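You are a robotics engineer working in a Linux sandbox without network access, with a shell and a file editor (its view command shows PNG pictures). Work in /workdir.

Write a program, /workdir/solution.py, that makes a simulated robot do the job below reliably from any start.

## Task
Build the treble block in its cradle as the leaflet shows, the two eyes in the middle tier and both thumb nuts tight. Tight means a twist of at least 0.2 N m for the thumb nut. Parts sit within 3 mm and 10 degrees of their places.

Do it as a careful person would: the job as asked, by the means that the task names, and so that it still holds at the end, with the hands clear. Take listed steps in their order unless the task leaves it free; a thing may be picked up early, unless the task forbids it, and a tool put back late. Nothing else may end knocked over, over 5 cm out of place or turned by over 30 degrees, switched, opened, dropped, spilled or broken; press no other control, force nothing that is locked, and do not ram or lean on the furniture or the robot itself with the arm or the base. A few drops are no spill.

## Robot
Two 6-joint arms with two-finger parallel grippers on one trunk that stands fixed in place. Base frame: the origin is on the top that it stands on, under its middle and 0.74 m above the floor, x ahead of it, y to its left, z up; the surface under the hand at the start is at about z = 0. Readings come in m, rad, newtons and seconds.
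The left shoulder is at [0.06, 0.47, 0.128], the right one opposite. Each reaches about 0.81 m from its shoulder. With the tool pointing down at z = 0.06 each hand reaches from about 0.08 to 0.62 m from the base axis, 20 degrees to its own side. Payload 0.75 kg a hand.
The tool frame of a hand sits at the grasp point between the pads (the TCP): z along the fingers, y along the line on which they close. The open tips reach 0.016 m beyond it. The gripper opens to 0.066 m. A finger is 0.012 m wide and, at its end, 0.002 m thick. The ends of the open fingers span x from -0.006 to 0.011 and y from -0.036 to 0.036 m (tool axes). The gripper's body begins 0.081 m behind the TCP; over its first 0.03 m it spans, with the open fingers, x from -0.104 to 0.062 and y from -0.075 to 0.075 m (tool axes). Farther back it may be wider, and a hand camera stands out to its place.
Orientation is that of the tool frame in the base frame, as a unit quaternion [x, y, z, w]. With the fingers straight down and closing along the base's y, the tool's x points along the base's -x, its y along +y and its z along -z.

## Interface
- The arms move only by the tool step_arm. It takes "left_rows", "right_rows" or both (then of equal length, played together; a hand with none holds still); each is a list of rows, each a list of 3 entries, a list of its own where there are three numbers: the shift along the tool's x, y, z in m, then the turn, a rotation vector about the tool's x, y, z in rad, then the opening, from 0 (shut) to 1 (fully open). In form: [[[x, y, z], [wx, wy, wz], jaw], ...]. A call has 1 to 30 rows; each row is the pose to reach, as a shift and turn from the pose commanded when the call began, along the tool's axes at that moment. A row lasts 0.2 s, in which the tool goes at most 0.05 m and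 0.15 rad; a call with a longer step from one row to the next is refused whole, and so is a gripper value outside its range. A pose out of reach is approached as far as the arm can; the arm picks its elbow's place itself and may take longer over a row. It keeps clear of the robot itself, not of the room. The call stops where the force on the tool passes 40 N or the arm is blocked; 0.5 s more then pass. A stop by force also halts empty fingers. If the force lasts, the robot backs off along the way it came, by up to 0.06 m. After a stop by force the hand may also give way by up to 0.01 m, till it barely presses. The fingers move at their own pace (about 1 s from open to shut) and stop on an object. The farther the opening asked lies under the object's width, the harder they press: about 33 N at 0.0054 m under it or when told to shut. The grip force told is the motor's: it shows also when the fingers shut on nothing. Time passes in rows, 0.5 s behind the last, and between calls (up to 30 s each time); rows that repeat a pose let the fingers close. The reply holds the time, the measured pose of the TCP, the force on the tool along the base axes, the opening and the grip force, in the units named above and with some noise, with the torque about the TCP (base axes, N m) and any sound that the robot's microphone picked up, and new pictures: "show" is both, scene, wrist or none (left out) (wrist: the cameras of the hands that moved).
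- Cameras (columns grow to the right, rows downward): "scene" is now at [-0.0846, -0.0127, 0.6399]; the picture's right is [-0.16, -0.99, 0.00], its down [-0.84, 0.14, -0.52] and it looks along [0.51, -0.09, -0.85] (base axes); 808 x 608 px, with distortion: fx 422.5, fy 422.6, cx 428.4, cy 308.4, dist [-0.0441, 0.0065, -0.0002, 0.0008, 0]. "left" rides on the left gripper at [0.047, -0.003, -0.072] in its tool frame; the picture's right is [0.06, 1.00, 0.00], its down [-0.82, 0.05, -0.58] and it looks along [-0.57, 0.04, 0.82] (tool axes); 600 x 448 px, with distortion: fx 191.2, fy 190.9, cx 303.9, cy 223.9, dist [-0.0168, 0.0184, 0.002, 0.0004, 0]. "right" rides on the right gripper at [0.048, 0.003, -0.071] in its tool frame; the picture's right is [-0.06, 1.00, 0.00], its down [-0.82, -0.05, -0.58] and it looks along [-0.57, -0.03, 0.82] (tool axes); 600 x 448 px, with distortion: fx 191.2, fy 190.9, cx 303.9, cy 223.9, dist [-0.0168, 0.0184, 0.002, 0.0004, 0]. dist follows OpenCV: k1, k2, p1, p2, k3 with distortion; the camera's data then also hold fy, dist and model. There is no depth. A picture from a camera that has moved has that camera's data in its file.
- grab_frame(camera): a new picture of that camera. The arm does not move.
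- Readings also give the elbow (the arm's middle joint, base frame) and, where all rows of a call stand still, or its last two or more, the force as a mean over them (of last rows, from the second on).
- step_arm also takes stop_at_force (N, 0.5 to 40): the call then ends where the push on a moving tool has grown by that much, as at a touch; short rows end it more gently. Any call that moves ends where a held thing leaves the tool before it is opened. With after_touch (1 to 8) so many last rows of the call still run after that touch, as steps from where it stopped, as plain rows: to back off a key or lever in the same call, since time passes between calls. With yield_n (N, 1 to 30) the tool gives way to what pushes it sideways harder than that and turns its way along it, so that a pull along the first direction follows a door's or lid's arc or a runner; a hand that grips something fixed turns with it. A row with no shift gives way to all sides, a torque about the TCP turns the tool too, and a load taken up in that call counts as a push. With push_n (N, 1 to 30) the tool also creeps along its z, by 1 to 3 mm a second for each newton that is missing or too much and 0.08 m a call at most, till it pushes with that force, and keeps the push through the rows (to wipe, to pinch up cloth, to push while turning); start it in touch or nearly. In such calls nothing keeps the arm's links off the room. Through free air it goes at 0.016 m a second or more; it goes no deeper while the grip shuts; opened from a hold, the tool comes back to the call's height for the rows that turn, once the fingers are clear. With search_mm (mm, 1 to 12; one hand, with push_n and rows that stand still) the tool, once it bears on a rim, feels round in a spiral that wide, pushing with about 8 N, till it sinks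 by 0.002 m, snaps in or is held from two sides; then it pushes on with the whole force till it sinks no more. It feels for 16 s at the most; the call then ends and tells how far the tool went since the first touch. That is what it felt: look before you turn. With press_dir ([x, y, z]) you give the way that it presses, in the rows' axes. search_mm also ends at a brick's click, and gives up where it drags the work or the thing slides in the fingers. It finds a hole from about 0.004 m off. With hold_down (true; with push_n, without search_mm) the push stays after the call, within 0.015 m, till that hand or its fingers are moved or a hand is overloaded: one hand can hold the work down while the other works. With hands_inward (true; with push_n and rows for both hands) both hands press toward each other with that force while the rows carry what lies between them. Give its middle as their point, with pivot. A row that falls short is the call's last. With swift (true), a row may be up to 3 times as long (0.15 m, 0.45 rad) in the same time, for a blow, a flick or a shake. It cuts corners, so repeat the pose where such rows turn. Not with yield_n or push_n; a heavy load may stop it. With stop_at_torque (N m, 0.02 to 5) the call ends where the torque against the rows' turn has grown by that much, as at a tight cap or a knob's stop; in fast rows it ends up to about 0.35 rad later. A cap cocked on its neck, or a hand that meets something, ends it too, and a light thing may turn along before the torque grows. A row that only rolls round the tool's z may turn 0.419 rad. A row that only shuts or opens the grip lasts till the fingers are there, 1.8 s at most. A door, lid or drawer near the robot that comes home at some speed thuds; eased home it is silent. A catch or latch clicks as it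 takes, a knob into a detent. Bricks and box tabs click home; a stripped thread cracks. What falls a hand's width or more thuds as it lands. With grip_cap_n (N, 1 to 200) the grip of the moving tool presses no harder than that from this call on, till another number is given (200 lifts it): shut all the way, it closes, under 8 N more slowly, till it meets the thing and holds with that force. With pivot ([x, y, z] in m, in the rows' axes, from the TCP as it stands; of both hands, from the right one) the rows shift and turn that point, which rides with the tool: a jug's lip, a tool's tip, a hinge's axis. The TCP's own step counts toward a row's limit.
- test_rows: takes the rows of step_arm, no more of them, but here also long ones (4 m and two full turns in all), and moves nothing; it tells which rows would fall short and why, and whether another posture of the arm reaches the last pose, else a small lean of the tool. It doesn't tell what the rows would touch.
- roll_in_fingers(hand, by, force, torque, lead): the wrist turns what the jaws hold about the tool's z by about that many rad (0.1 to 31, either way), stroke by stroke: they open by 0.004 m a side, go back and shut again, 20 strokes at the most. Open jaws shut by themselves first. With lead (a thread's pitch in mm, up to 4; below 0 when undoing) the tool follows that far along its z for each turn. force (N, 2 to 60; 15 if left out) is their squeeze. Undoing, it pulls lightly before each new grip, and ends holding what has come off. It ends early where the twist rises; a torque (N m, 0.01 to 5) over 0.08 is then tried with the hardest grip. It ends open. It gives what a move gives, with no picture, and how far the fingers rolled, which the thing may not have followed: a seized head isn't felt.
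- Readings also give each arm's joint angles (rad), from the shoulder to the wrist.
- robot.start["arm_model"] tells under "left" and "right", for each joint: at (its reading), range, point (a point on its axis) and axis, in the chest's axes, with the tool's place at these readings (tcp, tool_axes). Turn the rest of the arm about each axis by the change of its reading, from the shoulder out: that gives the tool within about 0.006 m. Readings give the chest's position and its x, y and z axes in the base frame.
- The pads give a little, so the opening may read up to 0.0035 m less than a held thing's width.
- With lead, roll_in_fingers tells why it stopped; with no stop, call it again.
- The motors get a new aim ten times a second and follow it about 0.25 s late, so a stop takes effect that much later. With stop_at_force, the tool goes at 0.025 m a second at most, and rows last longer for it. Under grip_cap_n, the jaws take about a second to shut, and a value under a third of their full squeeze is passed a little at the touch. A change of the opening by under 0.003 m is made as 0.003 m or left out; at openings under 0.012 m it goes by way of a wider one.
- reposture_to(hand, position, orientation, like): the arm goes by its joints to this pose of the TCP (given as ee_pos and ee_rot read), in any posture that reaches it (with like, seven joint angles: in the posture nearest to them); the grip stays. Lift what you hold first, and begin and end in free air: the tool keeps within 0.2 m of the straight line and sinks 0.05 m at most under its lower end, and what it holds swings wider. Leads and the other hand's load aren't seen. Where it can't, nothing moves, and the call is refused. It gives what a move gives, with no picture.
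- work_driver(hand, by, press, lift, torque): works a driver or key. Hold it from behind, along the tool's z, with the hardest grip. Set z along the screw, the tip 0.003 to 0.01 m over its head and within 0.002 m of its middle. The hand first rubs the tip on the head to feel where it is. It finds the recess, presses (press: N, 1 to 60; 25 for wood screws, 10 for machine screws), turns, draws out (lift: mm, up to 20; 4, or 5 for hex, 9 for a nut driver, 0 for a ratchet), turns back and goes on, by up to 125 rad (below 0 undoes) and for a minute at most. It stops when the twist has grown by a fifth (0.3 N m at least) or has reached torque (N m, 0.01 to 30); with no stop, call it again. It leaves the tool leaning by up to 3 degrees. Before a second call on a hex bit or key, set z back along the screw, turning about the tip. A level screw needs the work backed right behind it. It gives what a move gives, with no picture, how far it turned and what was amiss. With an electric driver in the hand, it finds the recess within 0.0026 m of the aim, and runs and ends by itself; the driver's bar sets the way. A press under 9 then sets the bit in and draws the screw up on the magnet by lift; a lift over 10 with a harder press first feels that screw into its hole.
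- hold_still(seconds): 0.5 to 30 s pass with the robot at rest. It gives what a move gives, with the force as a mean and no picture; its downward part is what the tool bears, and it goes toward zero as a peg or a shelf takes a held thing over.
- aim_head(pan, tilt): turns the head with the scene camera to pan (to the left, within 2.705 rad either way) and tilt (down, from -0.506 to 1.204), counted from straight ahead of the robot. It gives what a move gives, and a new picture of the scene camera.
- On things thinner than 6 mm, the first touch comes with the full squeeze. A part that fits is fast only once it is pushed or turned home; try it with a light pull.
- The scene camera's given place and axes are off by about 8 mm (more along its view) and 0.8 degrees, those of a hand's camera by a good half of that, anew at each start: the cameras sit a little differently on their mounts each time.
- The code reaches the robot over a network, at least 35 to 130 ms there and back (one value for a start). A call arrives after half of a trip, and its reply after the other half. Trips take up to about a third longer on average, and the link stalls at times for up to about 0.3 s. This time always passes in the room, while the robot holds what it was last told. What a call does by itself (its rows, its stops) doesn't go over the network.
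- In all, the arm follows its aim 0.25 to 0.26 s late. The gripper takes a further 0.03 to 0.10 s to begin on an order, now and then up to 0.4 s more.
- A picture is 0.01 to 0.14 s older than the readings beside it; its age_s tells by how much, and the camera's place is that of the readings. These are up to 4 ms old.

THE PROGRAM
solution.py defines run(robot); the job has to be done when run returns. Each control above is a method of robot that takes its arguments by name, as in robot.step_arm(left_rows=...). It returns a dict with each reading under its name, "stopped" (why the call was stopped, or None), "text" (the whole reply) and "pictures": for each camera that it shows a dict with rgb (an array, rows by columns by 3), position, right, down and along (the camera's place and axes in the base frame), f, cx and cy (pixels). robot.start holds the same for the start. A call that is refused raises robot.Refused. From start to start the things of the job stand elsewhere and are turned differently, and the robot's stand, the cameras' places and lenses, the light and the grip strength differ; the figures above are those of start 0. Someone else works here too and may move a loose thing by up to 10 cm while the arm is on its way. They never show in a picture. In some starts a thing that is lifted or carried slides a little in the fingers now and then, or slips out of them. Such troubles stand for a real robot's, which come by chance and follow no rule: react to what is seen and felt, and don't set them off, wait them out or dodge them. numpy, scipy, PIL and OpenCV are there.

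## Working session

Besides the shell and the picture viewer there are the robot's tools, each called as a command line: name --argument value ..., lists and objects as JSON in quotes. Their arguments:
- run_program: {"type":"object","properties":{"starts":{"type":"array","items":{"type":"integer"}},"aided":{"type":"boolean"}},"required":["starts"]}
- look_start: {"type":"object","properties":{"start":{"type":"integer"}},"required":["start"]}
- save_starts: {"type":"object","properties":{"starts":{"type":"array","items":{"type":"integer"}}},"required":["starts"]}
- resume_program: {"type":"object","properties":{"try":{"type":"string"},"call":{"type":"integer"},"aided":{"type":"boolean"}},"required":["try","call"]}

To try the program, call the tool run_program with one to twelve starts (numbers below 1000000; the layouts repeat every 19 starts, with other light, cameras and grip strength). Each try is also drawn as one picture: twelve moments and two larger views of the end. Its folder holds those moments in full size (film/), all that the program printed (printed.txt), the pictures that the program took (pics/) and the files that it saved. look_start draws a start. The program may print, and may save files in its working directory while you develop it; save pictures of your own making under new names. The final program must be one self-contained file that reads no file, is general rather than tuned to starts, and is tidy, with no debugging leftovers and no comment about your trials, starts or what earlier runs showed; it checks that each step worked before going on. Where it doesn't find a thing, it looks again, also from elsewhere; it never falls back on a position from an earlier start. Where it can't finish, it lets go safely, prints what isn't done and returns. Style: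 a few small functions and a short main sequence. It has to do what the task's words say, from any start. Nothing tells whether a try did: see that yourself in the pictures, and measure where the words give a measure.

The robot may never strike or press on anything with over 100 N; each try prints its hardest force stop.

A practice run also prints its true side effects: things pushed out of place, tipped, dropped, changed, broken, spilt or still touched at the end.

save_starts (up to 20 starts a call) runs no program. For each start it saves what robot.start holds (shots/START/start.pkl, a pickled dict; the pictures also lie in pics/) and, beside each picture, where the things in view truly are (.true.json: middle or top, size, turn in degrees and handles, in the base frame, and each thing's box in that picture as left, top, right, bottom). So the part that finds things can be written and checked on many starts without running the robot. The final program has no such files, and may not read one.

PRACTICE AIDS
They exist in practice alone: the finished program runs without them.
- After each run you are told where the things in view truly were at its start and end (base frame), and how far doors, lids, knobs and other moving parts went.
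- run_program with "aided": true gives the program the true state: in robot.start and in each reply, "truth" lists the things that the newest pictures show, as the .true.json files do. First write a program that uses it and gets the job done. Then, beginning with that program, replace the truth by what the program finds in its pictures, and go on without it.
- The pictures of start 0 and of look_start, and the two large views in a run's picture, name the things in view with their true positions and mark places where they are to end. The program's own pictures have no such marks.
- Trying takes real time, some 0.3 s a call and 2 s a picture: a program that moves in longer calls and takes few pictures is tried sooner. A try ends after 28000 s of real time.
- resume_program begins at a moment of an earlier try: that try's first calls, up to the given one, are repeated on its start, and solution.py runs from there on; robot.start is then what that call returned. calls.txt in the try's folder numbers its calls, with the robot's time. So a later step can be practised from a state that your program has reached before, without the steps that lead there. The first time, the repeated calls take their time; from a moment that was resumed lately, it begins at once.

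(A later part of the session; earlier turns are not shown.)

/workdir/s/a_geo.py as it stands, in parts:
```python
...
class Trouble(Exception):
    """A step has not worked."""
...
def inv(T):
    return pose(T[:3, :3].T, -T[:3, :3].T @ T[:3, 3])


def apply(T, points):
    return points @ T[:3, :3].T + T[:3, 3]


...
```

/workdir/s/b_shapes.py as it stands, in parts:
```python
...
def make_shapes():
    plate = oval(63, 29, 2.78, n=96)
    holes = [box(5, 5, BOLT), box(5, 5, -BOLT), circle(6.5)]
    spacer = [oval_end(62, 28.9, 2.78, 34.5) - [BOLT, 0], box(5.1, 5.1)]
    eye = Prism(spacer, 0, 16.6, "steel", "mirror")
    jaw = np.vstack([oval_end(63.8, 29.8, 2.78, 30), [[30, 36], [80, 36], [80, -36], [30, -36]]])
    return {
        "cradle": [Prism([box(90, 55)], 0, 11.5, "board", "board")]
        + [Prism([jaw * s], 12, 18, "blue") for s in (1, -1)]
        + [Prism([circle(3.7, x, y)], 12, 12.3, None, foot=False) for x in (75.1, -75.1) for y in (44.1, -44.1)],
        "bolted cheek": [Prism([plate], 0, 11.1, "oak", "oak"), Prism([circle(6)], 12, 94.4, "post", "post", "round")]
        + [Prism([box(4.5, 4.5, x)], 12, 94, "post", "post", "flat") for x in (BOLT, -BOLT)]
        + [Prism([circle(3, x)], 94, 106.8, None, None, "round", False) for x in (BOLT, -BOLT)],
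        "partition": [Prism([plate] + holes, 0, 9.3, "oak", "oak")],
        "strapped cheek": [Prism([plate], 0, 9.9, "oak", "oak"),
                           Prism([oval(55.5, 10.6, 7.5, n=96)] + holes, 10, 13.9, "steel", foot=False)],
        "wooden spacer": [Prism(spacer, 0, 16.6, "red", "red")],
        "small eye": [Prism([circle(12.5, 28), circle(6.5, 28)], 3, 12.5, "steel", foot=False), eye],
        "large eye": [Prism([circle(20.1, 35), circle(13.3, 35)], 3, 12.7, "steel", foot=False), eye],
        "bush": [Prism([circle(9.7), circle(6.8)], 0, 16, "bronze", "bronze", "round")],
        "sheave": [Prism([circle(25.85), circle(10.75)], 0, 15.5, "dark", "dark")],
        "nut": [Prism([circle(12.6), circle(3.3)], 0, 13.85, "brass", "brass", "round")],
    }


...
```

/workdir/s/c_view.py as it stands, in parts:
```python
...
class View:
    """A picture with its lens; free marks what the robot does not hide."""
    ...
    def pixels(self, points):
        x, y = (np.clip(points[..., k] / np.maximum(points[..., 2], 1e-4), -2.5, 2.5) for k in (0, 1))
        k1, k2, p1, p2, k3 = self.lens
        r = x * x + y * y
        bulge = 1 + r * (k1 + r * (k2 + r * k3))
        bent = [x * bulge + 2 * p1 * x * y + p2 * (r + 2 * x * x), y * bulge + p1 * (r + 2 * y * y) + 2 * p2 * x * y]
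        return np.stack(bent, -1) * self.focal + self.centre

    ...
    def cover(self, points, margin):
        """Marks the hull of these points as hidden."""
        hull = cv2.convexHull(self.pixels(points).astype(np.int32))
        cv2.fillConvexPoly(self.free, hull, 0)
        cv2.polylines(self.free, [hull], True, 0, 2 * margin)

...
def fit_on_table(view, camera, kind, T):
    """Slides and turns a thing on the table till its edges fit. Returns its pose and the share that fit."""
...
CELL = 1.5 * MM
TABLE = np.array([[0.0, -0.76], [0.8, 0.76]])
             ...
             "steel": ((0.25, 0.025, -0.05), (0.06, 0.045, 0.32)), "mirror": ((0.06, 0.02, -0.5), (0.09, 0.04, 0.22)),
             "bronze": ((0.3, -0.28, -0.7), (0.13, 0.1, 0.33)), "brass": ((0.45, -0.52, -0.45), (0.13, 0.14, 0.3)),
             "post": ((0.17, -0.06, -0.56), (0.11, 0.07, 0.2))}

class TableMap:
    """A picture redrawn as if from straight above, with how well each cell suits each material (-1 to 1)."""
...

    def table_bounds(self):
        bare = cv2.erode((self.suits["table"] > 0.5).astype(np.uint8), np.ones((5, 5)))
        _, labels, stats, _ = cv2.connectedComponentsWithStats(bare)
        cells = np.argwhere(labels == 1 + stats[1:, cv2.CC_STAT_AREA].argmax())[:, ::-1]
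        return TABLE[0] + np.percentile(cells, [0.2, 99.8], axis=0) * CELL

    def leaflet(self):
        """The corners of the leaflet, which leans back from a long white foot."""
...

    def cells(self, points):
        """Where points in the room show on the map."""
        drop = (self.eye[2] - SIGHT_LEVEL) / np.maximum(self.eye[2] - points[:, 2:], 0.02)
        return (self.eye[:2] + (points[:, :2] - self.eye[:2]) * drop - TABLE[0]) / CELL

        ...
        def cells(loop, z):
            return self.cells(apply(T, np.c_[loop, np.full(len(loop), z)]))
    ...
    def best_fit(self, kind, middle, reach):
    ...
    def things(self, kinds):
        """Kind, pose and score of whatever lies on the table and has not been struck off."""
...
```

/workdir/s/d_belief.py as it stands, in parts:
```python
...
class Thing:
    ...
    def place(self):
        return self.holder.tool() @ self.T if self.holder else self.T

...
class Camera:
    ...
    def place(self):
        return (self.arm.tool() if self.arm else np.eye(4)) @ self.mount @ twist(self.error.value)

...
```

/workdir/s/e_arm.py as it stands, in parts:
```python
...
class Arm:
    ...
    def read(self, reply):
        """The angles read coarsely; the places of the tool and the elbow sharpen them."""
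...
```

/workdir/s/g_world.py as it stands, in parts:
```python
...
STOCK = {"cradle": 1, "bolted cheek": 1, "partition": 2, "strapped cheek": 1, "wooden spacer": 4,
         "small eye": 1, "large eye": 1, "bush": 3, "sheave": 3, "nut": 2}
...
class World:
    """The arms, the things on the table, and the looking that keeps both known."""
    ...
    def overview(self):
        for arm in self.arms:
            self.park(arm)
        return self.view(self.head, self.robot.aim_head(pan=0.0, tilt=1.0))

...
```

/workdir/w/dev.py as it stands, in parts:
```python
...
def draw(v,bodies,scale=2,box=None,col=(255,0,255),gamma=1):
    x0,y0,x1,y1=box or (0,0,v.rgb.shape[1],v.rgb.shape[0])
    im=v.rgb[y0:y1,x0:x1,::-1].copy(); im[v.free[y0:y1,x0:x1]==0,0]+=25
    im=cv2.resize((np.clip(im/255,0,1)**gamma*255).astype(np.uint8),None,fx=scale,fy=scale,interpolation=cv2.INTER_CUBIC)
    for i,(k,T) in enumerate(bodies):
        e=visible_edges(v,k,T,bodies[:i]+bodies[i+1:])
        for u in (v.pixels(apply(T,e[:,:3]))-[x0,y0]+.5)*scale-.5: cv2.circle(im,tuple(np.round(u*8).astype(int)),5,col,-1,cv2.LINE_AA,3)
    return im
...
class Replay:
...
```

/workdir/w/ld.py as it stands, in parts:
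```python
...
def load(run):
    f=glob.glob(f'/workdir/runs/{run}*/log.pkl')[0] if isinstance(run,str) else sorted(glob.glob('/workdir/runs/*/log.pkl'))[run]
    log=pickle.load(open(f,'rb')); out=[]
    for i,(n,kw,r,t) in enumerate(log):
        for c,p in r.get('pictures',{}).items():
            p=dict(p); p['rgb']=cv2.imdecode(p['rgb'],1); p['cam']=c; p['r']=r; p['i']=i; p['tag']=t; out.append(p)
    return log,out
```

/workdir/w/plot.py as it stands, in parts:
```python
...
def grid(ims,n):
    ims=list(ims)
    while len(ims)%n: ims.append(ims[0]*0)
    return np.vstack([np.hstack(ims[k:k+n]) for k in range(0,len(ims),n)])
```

View /workdir/w/a.png

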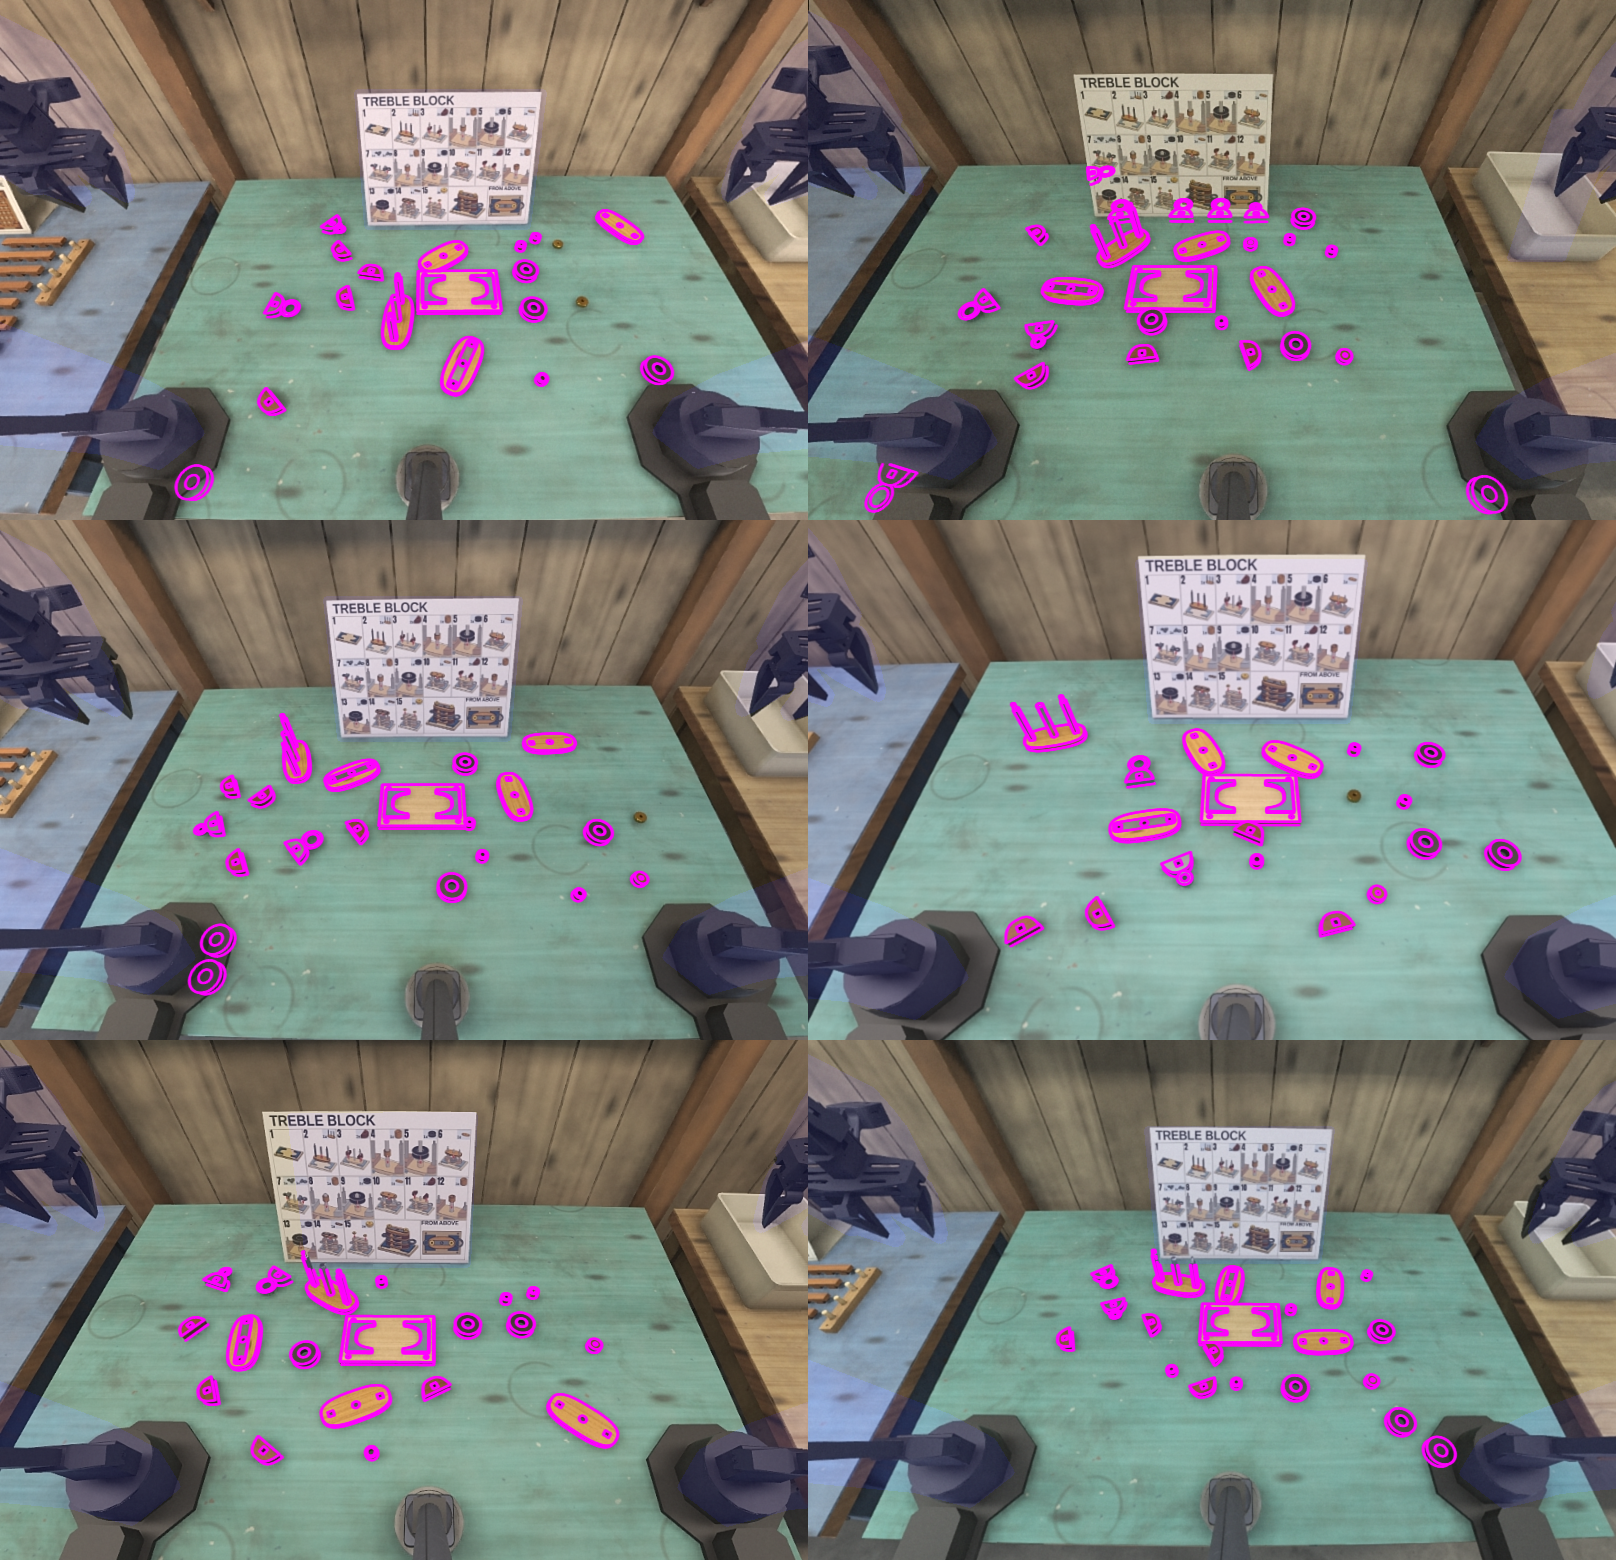

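```bash
cd /workdir && cat w/t14.py; cat > w/t18.py <<'E'
from dev import *
import io,contextlib,os
runs=[os.path.basename(p) for p in sorted(glob.glob('runs/017*'))]+['016']
D=[]
for run in runs:
    r=Replay(run); w=World(r)
    with contextlib.redirect_stdout(io.StringIO()): view=w.overview()
    D.append((run,view,w.head.place()))
pickle.dump([(n,v.__dict__,c) for n,v,c in D],open('w/over.pkl','wb'))
tiles=[]
for run,view,cam in D:
    m=TableMap(view,cam); m=TableMap(view,cam,m.table_bounds())
    solid=cv2.morphologyEx(m.stuff.astype(np.uint8),cv2.MORPH_OPEN,np.ones((3,3)))
    n,lab,st,c=cv2.connectedComponentsWithStats(solid); row=[]
    for i in range(1,n):
        if 90<st[i,4]<480:
            core=cv2.erode((lab==i).astype(np.uint8),np.ones((4,4)))>0
            if core.sum()<10: continue
            col=m.colour[core]; p=np.r_[TABLE[0]+c[i]*CELL,0.008]
            fits={k:m.best_fit(k,p[:2],np.array([6,6])) for k in('nut','bush')}
            e={k:fit_on_table(view,cam,k,f[2])[1] for k,f in fits.items()}
            print(run[-2:],p[:2].round(2),st[i,4],np.median(col,0).round(2),col.std(0).round(2),' '.join(f'{k} {fits[k][1]:.2f} {e[k]:.2f}' for k in e))
E
python3 w/t18.py | sort -k4 -n | awk '{print}' | cut -c1-130
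```

```text
from dev import *
SC=pickle.load(open('w/scenecams.pkl','rb')); S={}; ims=[]
for k in range(19):
    s=pickle.load(open(f'shots/{k}/start.pkl','rb')); v=View(s['pictures']['scene']); cam=SC[k][0]
    tr=json.load(open(f'shots/{k}/pics/000_scene.true.json')); tr=truth(tr if isinstance(tr,list) else tr['things'])
    m=TableMap(v,cam); F=[f[:2] for f in TableMap(v,cam).things(['nut','bush']) if f[0]=='nut' and min(gap(f[1],t[1]) for t in tr)>.02 and f[1][0,3]<.55 and abs(f[1][1,3])<.55]
    for kind,T in tr+F:
        masks,c,o=m.stencil(kind,T); col=m.window(m.colour,c,o.shape)
        for n,mk in masks.items(): S.setdefault((n,kind),[]).append(col[mk>0])
        if (k,kind) in((1,'strapped cheek'),(3,'bolted cheek'),(3,'large eye'),(4,'strapped cheek'),(14,'bolted cheek'),(2,'nut'),(5,'nut'),(2,'bush')):
            a=[np.clip(np.exp(m.window(m.colour,c-8,(130,110))@np.array([[-1/3,-1/3,2/3],[2/3,-1/3,-1/3],[1,1,1]]))*[140,155,120],0,255).astype(np.uint8)]
            for n in list(masks)[:2]*2:
                b=cv2.cvtColor(((m.window(m.suits[n],c-8,(130,110))+1)*127).astype(np.uint8),cv2.COLOR_GRAY2BGR); b[8:8+o.shape[0],8:8+o.shape[1],2]=(masks[n]*255)[:122,:102]; a.append(b)
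            ims.append(cv2.resize(np.hstack(a[:3]),None,fx=2,fy=2,interpolation=0)); print(k,kind,m.match(kind,T,np.array([2,2]))[:2])
for n in sorted(S):
    f=np.vstack(S[n]); p=np.percentile(f,[16,50,84],0); print(n,p[1].round(2),((p[2]-p[0])/2).round(2))
cv2.imwrite('w/a.png',grid(ims[:12],3))
21 [ 0.01 -0.57] 226 [ 0.27  0.05 -0.6 ] [0.01 0.01 0.03] nut 0.00 0.26 bush 0.00 0.00
28 [ 0.01 -0.57] 297 [ 0.27  0.05 -0.54] [0.01 0.01 0.02] nut 0.00 0.00 bush 0.00 0.00
16 [ 0.39 -0.56] 110 [ 0.14  0.   -0.38] [0.01 0.01 0.02] nut -0.94 0.46 bush -0.64 0.46
19 [ 0.01 -0.56] 139 [ 0.28  0.05 -0.55] [0.01 0.01 0.03] nut 0.00 0.00 bush 0.00 0.00
21 [ 0.42 -0.55] 116 [ 0.11  0.02 -0.4 ] [0.01 0.   0.01] nut -0.96 0.41 bush -0.74 0.41
26 [ 0.16 -0.51] 132 [ 0.27 -0.   -0.6 ] [0.05 0.02 0.05] nut 0.00 0.04 bush 0.00 0.00
23 [ 0.38 -0.48] 96 [ 0.13 -0.   -0.38] [0.   0.01 0.01] nut -0.94 0.29 bush -0.66 0.44
23 [ 0.77 -0.47] 389 [ 0.24 -0.09 -0.64] [0.02 0.02 0.14] nut -0.04 0.15 bush 0.01 0.16
21 [ 0.35 -0.45] 365 [ 0.45 -0.5  -0.6 ] [0.11 0.16 0.2 ] nut 0.38 0.80 bush 0.22 0.57
21 [ 0.21 -0.41] 348 [ 0.46 -0.53 -0.54] [0.1  0.13 0.19] nut 0.47 0.77 bush 0.19 0.56
29 [ 0.34 -0.4 ] 349 [ 0.46 -0.56 -0.59] [0.12 0.15 0.22] nut 0.47 0.76 bush 0.14 0.55
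25 [ 0.57 -0.39] 363 [ 0.4  -0.51 -0.65] [0.11 0.13 0.15] nut 0.24 0.65 bush 0.16 0.48
26 [ 0.02 -0.38] 182 [ 0.21  0.08 -0.94] [0.05 0.03 0.16] nut 0.00 0.07 bush 0.00 0.10
28 [ 0.49 -0.38] 387 [ 0.41 -0.48 -0.67] [0.12 0.15 0.16] nut 0.34 0.76 bush 0.31 0.76
25 [ 0.34 -0.37] 327 [ 0.47 -0.55 -0.63] [0.11 0.13 0.17] nut 0.34 0.48 bush 0.11 0.52
26 [ 0.09 -0.37] 96 [ 0.17  0.02 -1.04] [0.05 0.03 0.13] nut 0.00 0.06 bush 0.00 0.06
26 [ 0.38 -0.37] 296 [ 0.44 -0.33 -0.88] [0.1  0.09 0.28] nut -0.08 0.35 bush 0.89 0.78
19 [ 0.34 -0.34] 356 [ 0.45 -0.48 -0.61] [0.11 0.15 0.19] nut 0.43 0.79 bush 0.33 0.64
23 [ 0.34 -0.33] 342 [ 0.47 -0.53 -0.62] [0.11 0.11 0.22] nut 0.51 0.76 bush 0.21 0.58
24 [ 0.55 -0.33] 289 [ 0.38 -0.32 -0.76] [0.12 0.13 0.26] nut -0.27 0.32 bush 0.72 0.70
19 [ 0.51 -0.32] 357 [ 0.39 -0.46 -0.51] [0.1  0.13 0.16] nut 0.28 0.63 bush 0.35 0.69
22 [ 0.38 -0.32] 289 [ 0.43 -0.37 -0.85] [0.12 0.1  0.32] nut -0.08 0.45 bush 0.86 0.80
25 [ 0.16 -0.32] 233 [ 0.45 -0.36 -0.71] [0.09 0.11 0.36] nut 0.03 0.38 bush 0.75 0.94
30 [ 0.2  -0.32] 234 [ 0.42 -0.35 -0.89] [0.08 0.1  0.36] nut -0.06 0.34 bush 0.80 0.98
26 [ 0.58 -0.31] 414 [ 0.41 -0.47 -0.6 ] [0.11 0.14 0.18] nut 0.40 0.71 bush 0.29 0.60
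16 [ 0.35 -0.3 ] 254 [ 0.44 -0.34 -0.92] [0.11 0.1  0.32] nut -0.22 0.39 bush 0.80 0.86
27 [ 0.48 -0.3 ] 364 [ 0.4  -0.44 -0.64] [0.09 0.11 0.17] nut 0.33 0.74 bush 0.53 0.50
30 [ 0.16 -0.29] 233 [ 0.44 -0.32 -0.81] [0.08 0.11 0.35] nut 0.06 0.36 bush 0.86 0.93
21 [ 0.18 -0.28] 239 [ 0.45 -0.35 -0.77] [0.1  0.12 0.42] nut -0.05 0.23 bush 0.92 0.94
24 [ 0.25 -0.28] 337 [ 0.45 -0.49 -0.54] [0.09 0.13 0.13] nut 0.45 0.79 bush 0.34 0.53
28 [ 0.05 -0.28] 245 [ 0.44 -0.34 -0.72] [0.08 0.11 0.41] nut 0.19 0.15 bush 0.70 0.96
19 [ 0.53 -0.27] 320 [ 0.37 -0.33 -0.74] [0.13 0.21 0.34] nut -0.16 0.41 bush 0.80 0.68
28 [ 0.22 -0.27] 351 [ 0.47 -0.54 -0.53] [0.09 0.14 0.19] nut 0.62 0.75 bush 0.19 0.48
29 [ 0.29 -0.27] 246 [ 0.41 -0.36 -0.82] [0.1  0.11 0.34] nut -0.13 0.32 bush 0.84 0.89
25 [ 0.49 -0.25] 271 [ 0.43 -0.38 -0.81] [0.12 0.12 0.32] nut -0.14 0.50 bush 0.73 0.76
27 [ 0.57 -0.25] 312 [ 0.4  -0.32 -0.76] [0.11 0.11 0.33] nut -0.16 0.40 bush 0.85 0.74
30 [ 0.22 -0.25] 309 [ 0.48 -0.55 -0.48] [0.08 0.15 0.23] nut 0.56 0.78 bush 0.10 0.53
22 [ 0.52 -0.24] 293 [ 0.41 -0.37 -0.83] [0.13 0.13 0.34] nut -0.15 0.31 bush 0.78 0.79
19 [ 0.51 -0.23] 307 [ 0.41 -0.32 -0.62] [0.13 0.21 0.38] nut -0.11 0.44 bush 0.72 0.71
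22 [ 0.2  -0.23] 330 [ 0.47 -0.56 -0.39] [0.07 0.14 0.24] nut 0.69 0.81 bush 0.08 0.38
22 [ 0.4  -0.23] 346 [ 0.42 -0.5  -0.76] [0.1  0.11 0.15] nut 0.36 0.77 bush 0.36 0.53
23 [ 0.47 -0.23] 347 [ 0.41 -0.48 -0.8 ] [0.1  0.12 0.2 ] nut 0.29 0.71 bush 0.50 0.50
29 [ 0.53 -0.23] 376 [ 0.38 -0.5  -0.69] [0.11 0.16 0.2 ] nut 0.36 0.73 bush 0.33 0.65
16 [ 0.17 -0.22] 300 [ 0.48 -0.54 -0.37] [0.07 0.11 0.28] nut 0.62 0.89 bush 0.08 0.58
16 [ 0.48 -0.22] 260 [ 0.43 -0.37 -0.88] [0.12 0.11 0.37] nut -0.20 0.32 bush 0.71 0.89
19 [ 0.16 -0.22] 229 [ 0.44 -0.31 -0.59] [0.07 0.09 0.31] nut 0.02 0.38 bush 0.88 0.94
20 [ 0.48 -0.22] 281 [ 0.41 -0.34 -0.87] [0.12 0.15 0.35] nut -0.21 0.41 bush 0.78 0.75
25 [ 0.39 -0.22] 245 [ 0.44 -0.37 -0.88] [0.1  0.08 0.32] nut -0.17 0.19 bush 0.69 0.73
16 [ 0.36 -0.21] 307 [ 0.45 -0.47 -0.78] [0.09 0.09 0.21] nut 0.35 0.87 bush 0.49 0.55
26 [ 0.42 -0.21] 282 [ 0.42 -0.32 -0.78] [0.1  0.08 0.32] nut -0.13 0.35 bush 0.88 0.94
20 [ 0.22 -0.2 ] 328 [ 0.47 -0.51 -0.47] [0.08 0.13 0.2 ] nut 0.60 0.80 bush 0.27 0.47
27 [ 0.21 -0.19] 329 [ 0.48 -0.53 -0.43] [0.07 0.11 0.17] nut 0.68 0.84 bush 0.21 0.42
29 [ 0.4  -0.18] 252 [ 0.4  -0.35 -0.93] [0.11 0.11 0.33] nut -0.30 0.34 bush 0.88 0.78
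26 [ 0.1  -0.17] 224 [ 0.46 -0.32 -0.57] [0.1  0.09 0.36] nut 0.07 0.42 bush 0.54 0.73
27 [ 0.58 -0.17] 315 [ 0.41 -0.31 -0.71] [0.12 0.13 0.33] nut -0.15 0.39 bush 0.87 0.71
29 [ 0.51 -0.17] 268 [ 0.4  -0.41 -0.88] [0.11 0.13 0.34] nut -0.18 0.27 bush 0.74 0.88
23 [ 0.45 -0.16] 266 [ 0.39 -0.36 -0.95] [0.11 0.09 0.31] nut -0.29 0.39 bush 0.88 0.82
24 [ 0.44 -0.13] 350 [ 0.38 -0.42 -0.66] [0.1  0.13 0.15] nut 0.18 0.83 bush 0.64 0.59
20 [ 0.52 -0.12] 278 [ 0.4  -0.34 -0.83] [0.12 0.14 0.31] nut -0.21 0.37 bush 0.79 0.84
21 [ 0.26 -0.11] 230 [ 0.4  -0.3  -0.71] [0.06 0.08 0.35] nut -0.19 0.40 bush 0.85 0.86
30 [ 0.44 -0.11] 340 [ 0.44 -0.5  -0.51] [0.1  0.14 0.27] nut 0.43 0.76 bush 0.24 0.55
20 [ 0.25 -0.07] 107 [ 0.15  0.   -0.3 ] [0.01 0.01 0.02] nut -0.93 0.31 bush -0.64 0.15
21 [ 0.03 -0.06] 240 [ 0.15 -0.02 -0.3 ] [0.04 0.03 0.06] nut -0.00 0.24 bush 0.00 0.28
27 [ 0.15 -0.05] 226 [ 0.45 -0.27 -0.43] [0.09 0.09 0.32] nut 0.09 0.35 bush 0.74 0.70
22 [ 0.26 -0.04] 243 [ 0.43 -0.3  -0.67] [0.07 0.08 0.3 ] nut -0.01 0.35 bush 0.94 0.97
16 [ 0.23 -0.03] 221 [ 0.43 -0.28 -0.67] [0.09 0.11 0.31] nut -0.05 0.53 bush 0.90 0.97
20 [ 0.5  -0.03] 372 [ 0.41 -0.47 -0.44] [0.09 0.15 0.2 ] nut 0.44 0.77 bush 0.34 0.69
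30 [ 0.19 -0.03] 214 [ 0.42 -0.29 -0.66] [0.08 0.09 0.31] nut -0.02 0.45 bush 0.95 0.98
27 [ 0.06 -0.02] 359 [ 0.18  0.   -0.26] [0.06 0.01 0.14] nut 0.00 0.16 bush 0.00 0.29
23 [0.12 0.1 ] 210 [ 0.4  -0.26 -0.57] [0.11 0.14 0.37] nut -0.05 0.47 bush 0.78 0.95
24 [0.24 0.  ] 229 [ 0.41 -0.26 -0.6 ] [0.05 0.07 0.29] nut -0.21 0.23 bush 0.81 0.80
27 [0.48 0.5 ] 95 [ 0.15 -0.   -0.27] [0.01 0.   0.01] nut -0.93 0.32 bush -0.60 0.25
30 [0.41 0.44] 93 [ 0.15 -0.   -0.31] [0.01 0.01 0.01] nut -0.93 0.36 bush -0.58 0.28
16 [0.6  0.43] 94 [ 0.23  0.03 -0.49] [0.04 0.03 0.21] nut -0.94 0.32 bush -0.66 0.21
26 [0.48 0.45] 96 [ 0.16 -0.   -0.28] [0.01 0.01 0.01] nut -0.92 0.33 bush -0.57 0.36
26 [0.45 0.36] 99 [ 0.24  0.08 -0.19] [0.04 0.04 0.35] nut -0.38 0.50 bush -0.06 0.46
23 [0.03 0.37] 102 [ 0.18  0.03 -1.24] [0.04 0.02 0.14] nut 0.00 0.05 bush 0.02 0.14
23 [0.43 0.56] 123 [ 0.15 -0.   -0.34] [0.01 0.   0.01] nut -0.93 0.31 bush -0.59 0.35
24 [0.01 0.56] 125 [ 0.28  0.05 -0.35] [0.02 0.01 0.01] nut 0.00 0.00 bush 0.00 0.00
20 [0.01 0.38] 126 [ 0.22  0.07 -0.97] [0.05 0.03 0.22] nut 0.00 0.15 bush 0.00 0.10
25 [0.15 0.51] 126 [ 0.24  0.02 -0.54] [0.03 0.01 0.02] nut 0.00 0.07 bush 0.00 0.06
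25 [0.61 0.26] 129 [ 0.21  0.02 -0.35] [0.05 0.02 0.19] nut -0.94 0.32 bush -0.65 0.35
28 [0.01 0.57] 206 [ 0.27  0.04 -0.36] [0.01 0.   0.01] nut 0.00 0.00 bush 0.00 0.00
28 [0.15 0.04] 225 [ 0.42 -0.28 -0.44] [0.08 0.09 0.29] nut 0.11 0.35 bush 0.95 0.94
24 [0.27 0.14] 238 [ 0.4  -0.26 -0.59] [0.06 0.07 0.26] nut -0.23 0.26 bush 0.88 0.73
20 [0.29 0.03] 246 [ 0.4  -0.28 -0.71] [0.06 0.11 0.31] nut -0.17 0.37 bush 0.94 0.86
23 [0.5  0.11] 290 [ 0.41 -0.36 -0.88] [0.12 0.14 0.38] nut -0.15 0.42 bush 0.90 0.83
20 [0.01 0.57] 296 [ 0.29  0.05 -0.42] [0.01 0.01 0.02] nut 0.00 0.00 bush 0.00 0.00
24 [0.05 0.04] 319 [ 0.24  0.03 -0.13] [0.02 0.03 0.15] nut 0.00 0.16 bush 0.00 0.27
29 [0.75 0.63] 320 [ 0.25 -0.14 -0.92] [0.02 0.02 0.1 ] nut -0.03 0.38 bush 0.01 0.30
26 [0.26 0.05] 354 [ 0.48 -0.52 -0.49] [0.07 0.1  0.17] nut 0.69 0.83 bush 0.23 0.40
25 [0.05 0.37] 421 [ 0.2   0.04 -1.01] [0.06 0.02 0.21] nut 0.00 0.08 bush 0.00 0.09
22 [0.16 0.47] 462 [ 0.26  0.03 -0.49] [0.03 0.01 0.01] nut 0.00 0.11 bush 0.00 0.12
```

```bash
cd /workdir && python3 - <<'E'
import re
p='s/c_view.py'; s=open(p).read()
s=s.replace('''             "bronze": ((0.3, -0.28, -0.7), (0.13, 0.1, 0.33)), "brass": ((0.45, -0.52, -0.45), (0.13, 0.14, 0.3)),
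             "post": ((0.17, -0.06, -0.56), (0.11, 0.07, 0.2))}''','''             "brass": ((0.4, -0.42, -0.66), (0.12, 0.15, 0.33)), "post": ((0.17, -0.06, -0.56), (0.11, 0.07, 0.2))}''')
a=s.index('    def table_bounds'); b=s.index('    def cells(self, points)')
s=s[:a]+'''    def furniture(self):
        """The table's bounds, and the corners of the leaflet, which leans back from a notch in the bare top."""
        bare = cv2.erode((self.suits["table"] > 0.5).astype(np.uint8), np.ones((5, 5)))
        _, labels, stats, _ = cv2.connectedComponentsWithStats(bare)
        bare = labels == 1 + stats[1:, cv2.CC_STAT_AREA].argmax()
        bounds = TABLE[0] + np.percentile(np.argwhere(bare)[:, ::-1], [0.2, 99.8], axis=0) * CELL
        y = TABLE[0, 1] + np.arange(len(bare)) * CELL
        far = TABLE[0, 0] + (bare * np.arange(bare.shape[1])).max(1) * CELL
        notch = (far < bounds[1, 0] - 0.1) & (abs(y - bounds[:, 1].mean()) < 0.36)
        if notch.sum() * CELL < 0.3:
            raise Trouble("the leaflet is not in sight")
        foot = np.median(far[notch]) + 0.008
        return bounds, np.array([[foot + back, side, z] for back, z in ((0, 0), (0.155, 0.26))
                                 for side in np.percentile(y[notch & (far < foot + 0.02)], [0.5, 99.5])])

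'''+s[b:]
open(p,'w').write(s)
p='s/b_shapes.py'; s=open(p).read(); s=s.replace('"bronze", "bronze"','"brass", "brass"'); open(p,'w').write(s)
E
cat > w/t17.py <<'E'
from dev import *
import io,contextlib,os
class W(World):
    def __init__(s): s.table=TABLE
class C:
    def __init__(s,T): s.T=T
    def place(s): return s.T
ims=[]
for run,d,cam in pickle.load(open('w/over.pkl','rb')):
    view=View.__new__(View); view.__dict__=d; w=W()
    w.table,w.leaflet=TableMap(view,cam).furniture()
    view.cover(apply(inv(cam),w.leaflet),3)
    t=time.time(); m=TableMap(view,cam,w.table); S=[(k,*fit_on_table(view,cam,k,T),sc) for k,T,sc in m.things(STOCK)]; t=time.time()-t
    miss={k:n-sum(s[0]==k for s in S) for k,n in STOCK.items() if n!=sum(s[0]==k for s in S)}
    c=[s[1][:2,3] for s in S if s[0]=='cradle']
    print(run[-2:],'%.1f'%t,(w.leaflet[:2,:2]-c[0]).ravel() if c else None,miss,[(s[0],round(float(s[2]),2),round(float(s[3]),2)) for s in S if s[2]<.68 or s[3]<.55])
    ims.append(draw(view,[(s[0],inv(cam)@s[1]) for s in S],1)[:520])
cv2.imwrite('w/a.png',grid(ims[:6],2)); cv2.imwrite('w/b.png',grid(ims[6:],2))
E
time python3 w/t17.py
```

```text
19 2.2 [ 0.211 -0.197  0.211  0.227] {'sheave': -1} [('sheave', 0.17, 0.44)]
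20 2.1 [ 0.214 -0.218  0.214  0.219] {'large eye': -1, 'sheave': -1} [('sheave', 0.23, 0.47), ('large eye', 0.17, 0.66)]
21 2.4 [ 0.213 -0.217  0.213  0.211] {'sheave': -2} [('bush', 0.71, 0.43), ('strapped cheek', 0.93, 0.5), ('sheave', 0.18, 0.56), ('sheave', 0.19, 0.56)]
22 2.5 [ 0.222 -0.225  0.222  0.216] {'bush': 1, 'nut': -1} [('nut', 0.1, 0.42)]
23 2.2 [ 0.212 -0.174  0.212  0.261] {} []
24 2.4 [ 0.214 -0.217  0.214  0.217] {'sheave': -1} [('sheave', 0.14, 0.52)]
25 2.2 [ 0.171 -0.252  0.171  0.17 ] {'sheave': -1} [('nut', 0.57, 0.58), ('sheave', 0.2, 0.44), ('bush', 0.67, 0.7), ('cradle', 0.63, 0.77)]
26 1.9 [ 0.207 -0.207  0.207  0.229] {} []
27 2.4 [ 0.216 -0.243  0.216  0.201] {} []
28 2.2 [ 0.213 -0.223  0.213  0.217] {'small eye': -1, 'bush': 2, 'sheave': -1, 'nut': -2} [('sheave', 0.12, 0.48), ('nut', 0.65, 0.67), ('bush', 0.67, 0.9), ('nut', 0.5, 0.47), ('nut', 0.35, 0.49), ('small eye', 0.11, 0.53)]
29 2.3 [ 0.214 -0.21   0.214  0.218] {'sheave': -2} [('nut', 0.61, 0.69), ('sheave', 0.18, 0.47), ('sheave', 0.19, 0.44)]
30 2.1 [ 0.206 -0.213  0.206  0.207] {'sheave': -2} [('sheave', 0.21, 0.54), ('sheave', 0.14, 0.46), ('partition', 0.66, 0.78), ('cradle', 0.56, 0.74)]
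16 2.3 [ 0.205 -0.213  0.205  0.207] {'sheave': -2} [('sheave', 0.18, 0.56), ('cradle', 0.39, 0.71), ('partition', 0.63, 0.73), ('bolted cheek', 0.68, 0.68), ('sheave', 0.15, 0.5)]
real	0m36.846s
user	0m36.268s
sys	0m0.584s
```

```bash
cd /workdir && python3 -c "
import cv2
b=cv2.imread('w/b.png'); cv2.imwrite('w/b.png',cv2.resize(b[:420,100:750],None,fx=1.5,fy=1.5))"
```

```text
(no output)
```

View /workdir/w/b.png

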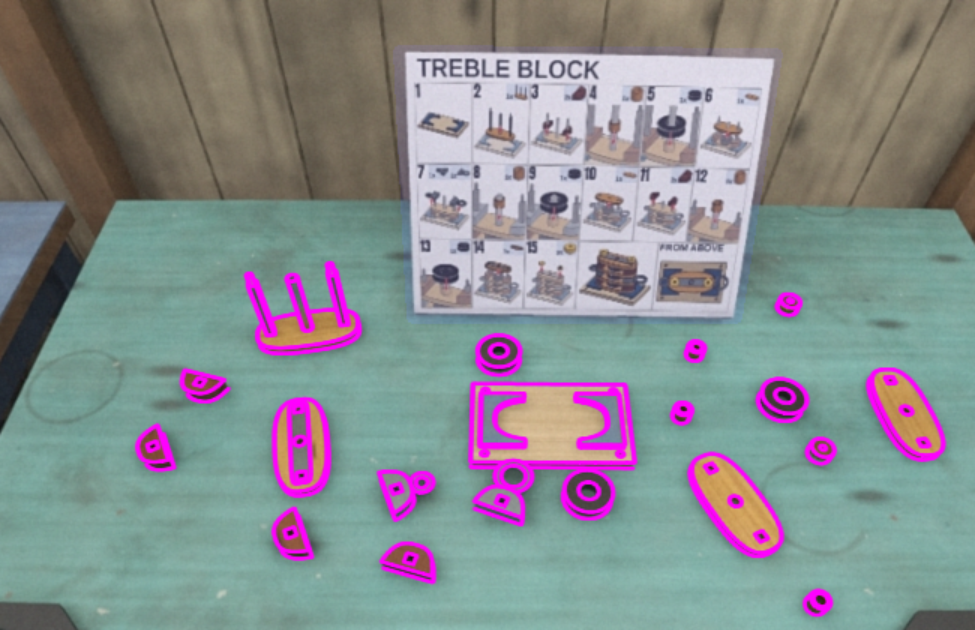

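```bash
cd /workdir && cat > w/t19.py <<'E'
from dev import *
ims=[]
for run,d,cam in pickle.load(open('w/over.pkl','rb')):
    view=View.__new__(View); view.__dict__=d
    B,L=TableMap(view,cam).furniture()
    uv=view.pixels(apply(inv(cam),L)).astype(np.float32)
    H=cv2.getPerspectiveTransform(uv,np.float32([[900,640],[0,640],[900,0],[0,0]]))
    im=cv2.warpPerspective(view.rgb[...,::-1],H,(900,660),flags=cv2.INTER_CUBIC)
    ims.append(np.clip(im[440:660,500:900],0,255).astype(np.uint8))
cv2.imwrite('w/a.png',grid(ims[:12],4))
E
python3 w/t19.py
```

```text
(no output)
```

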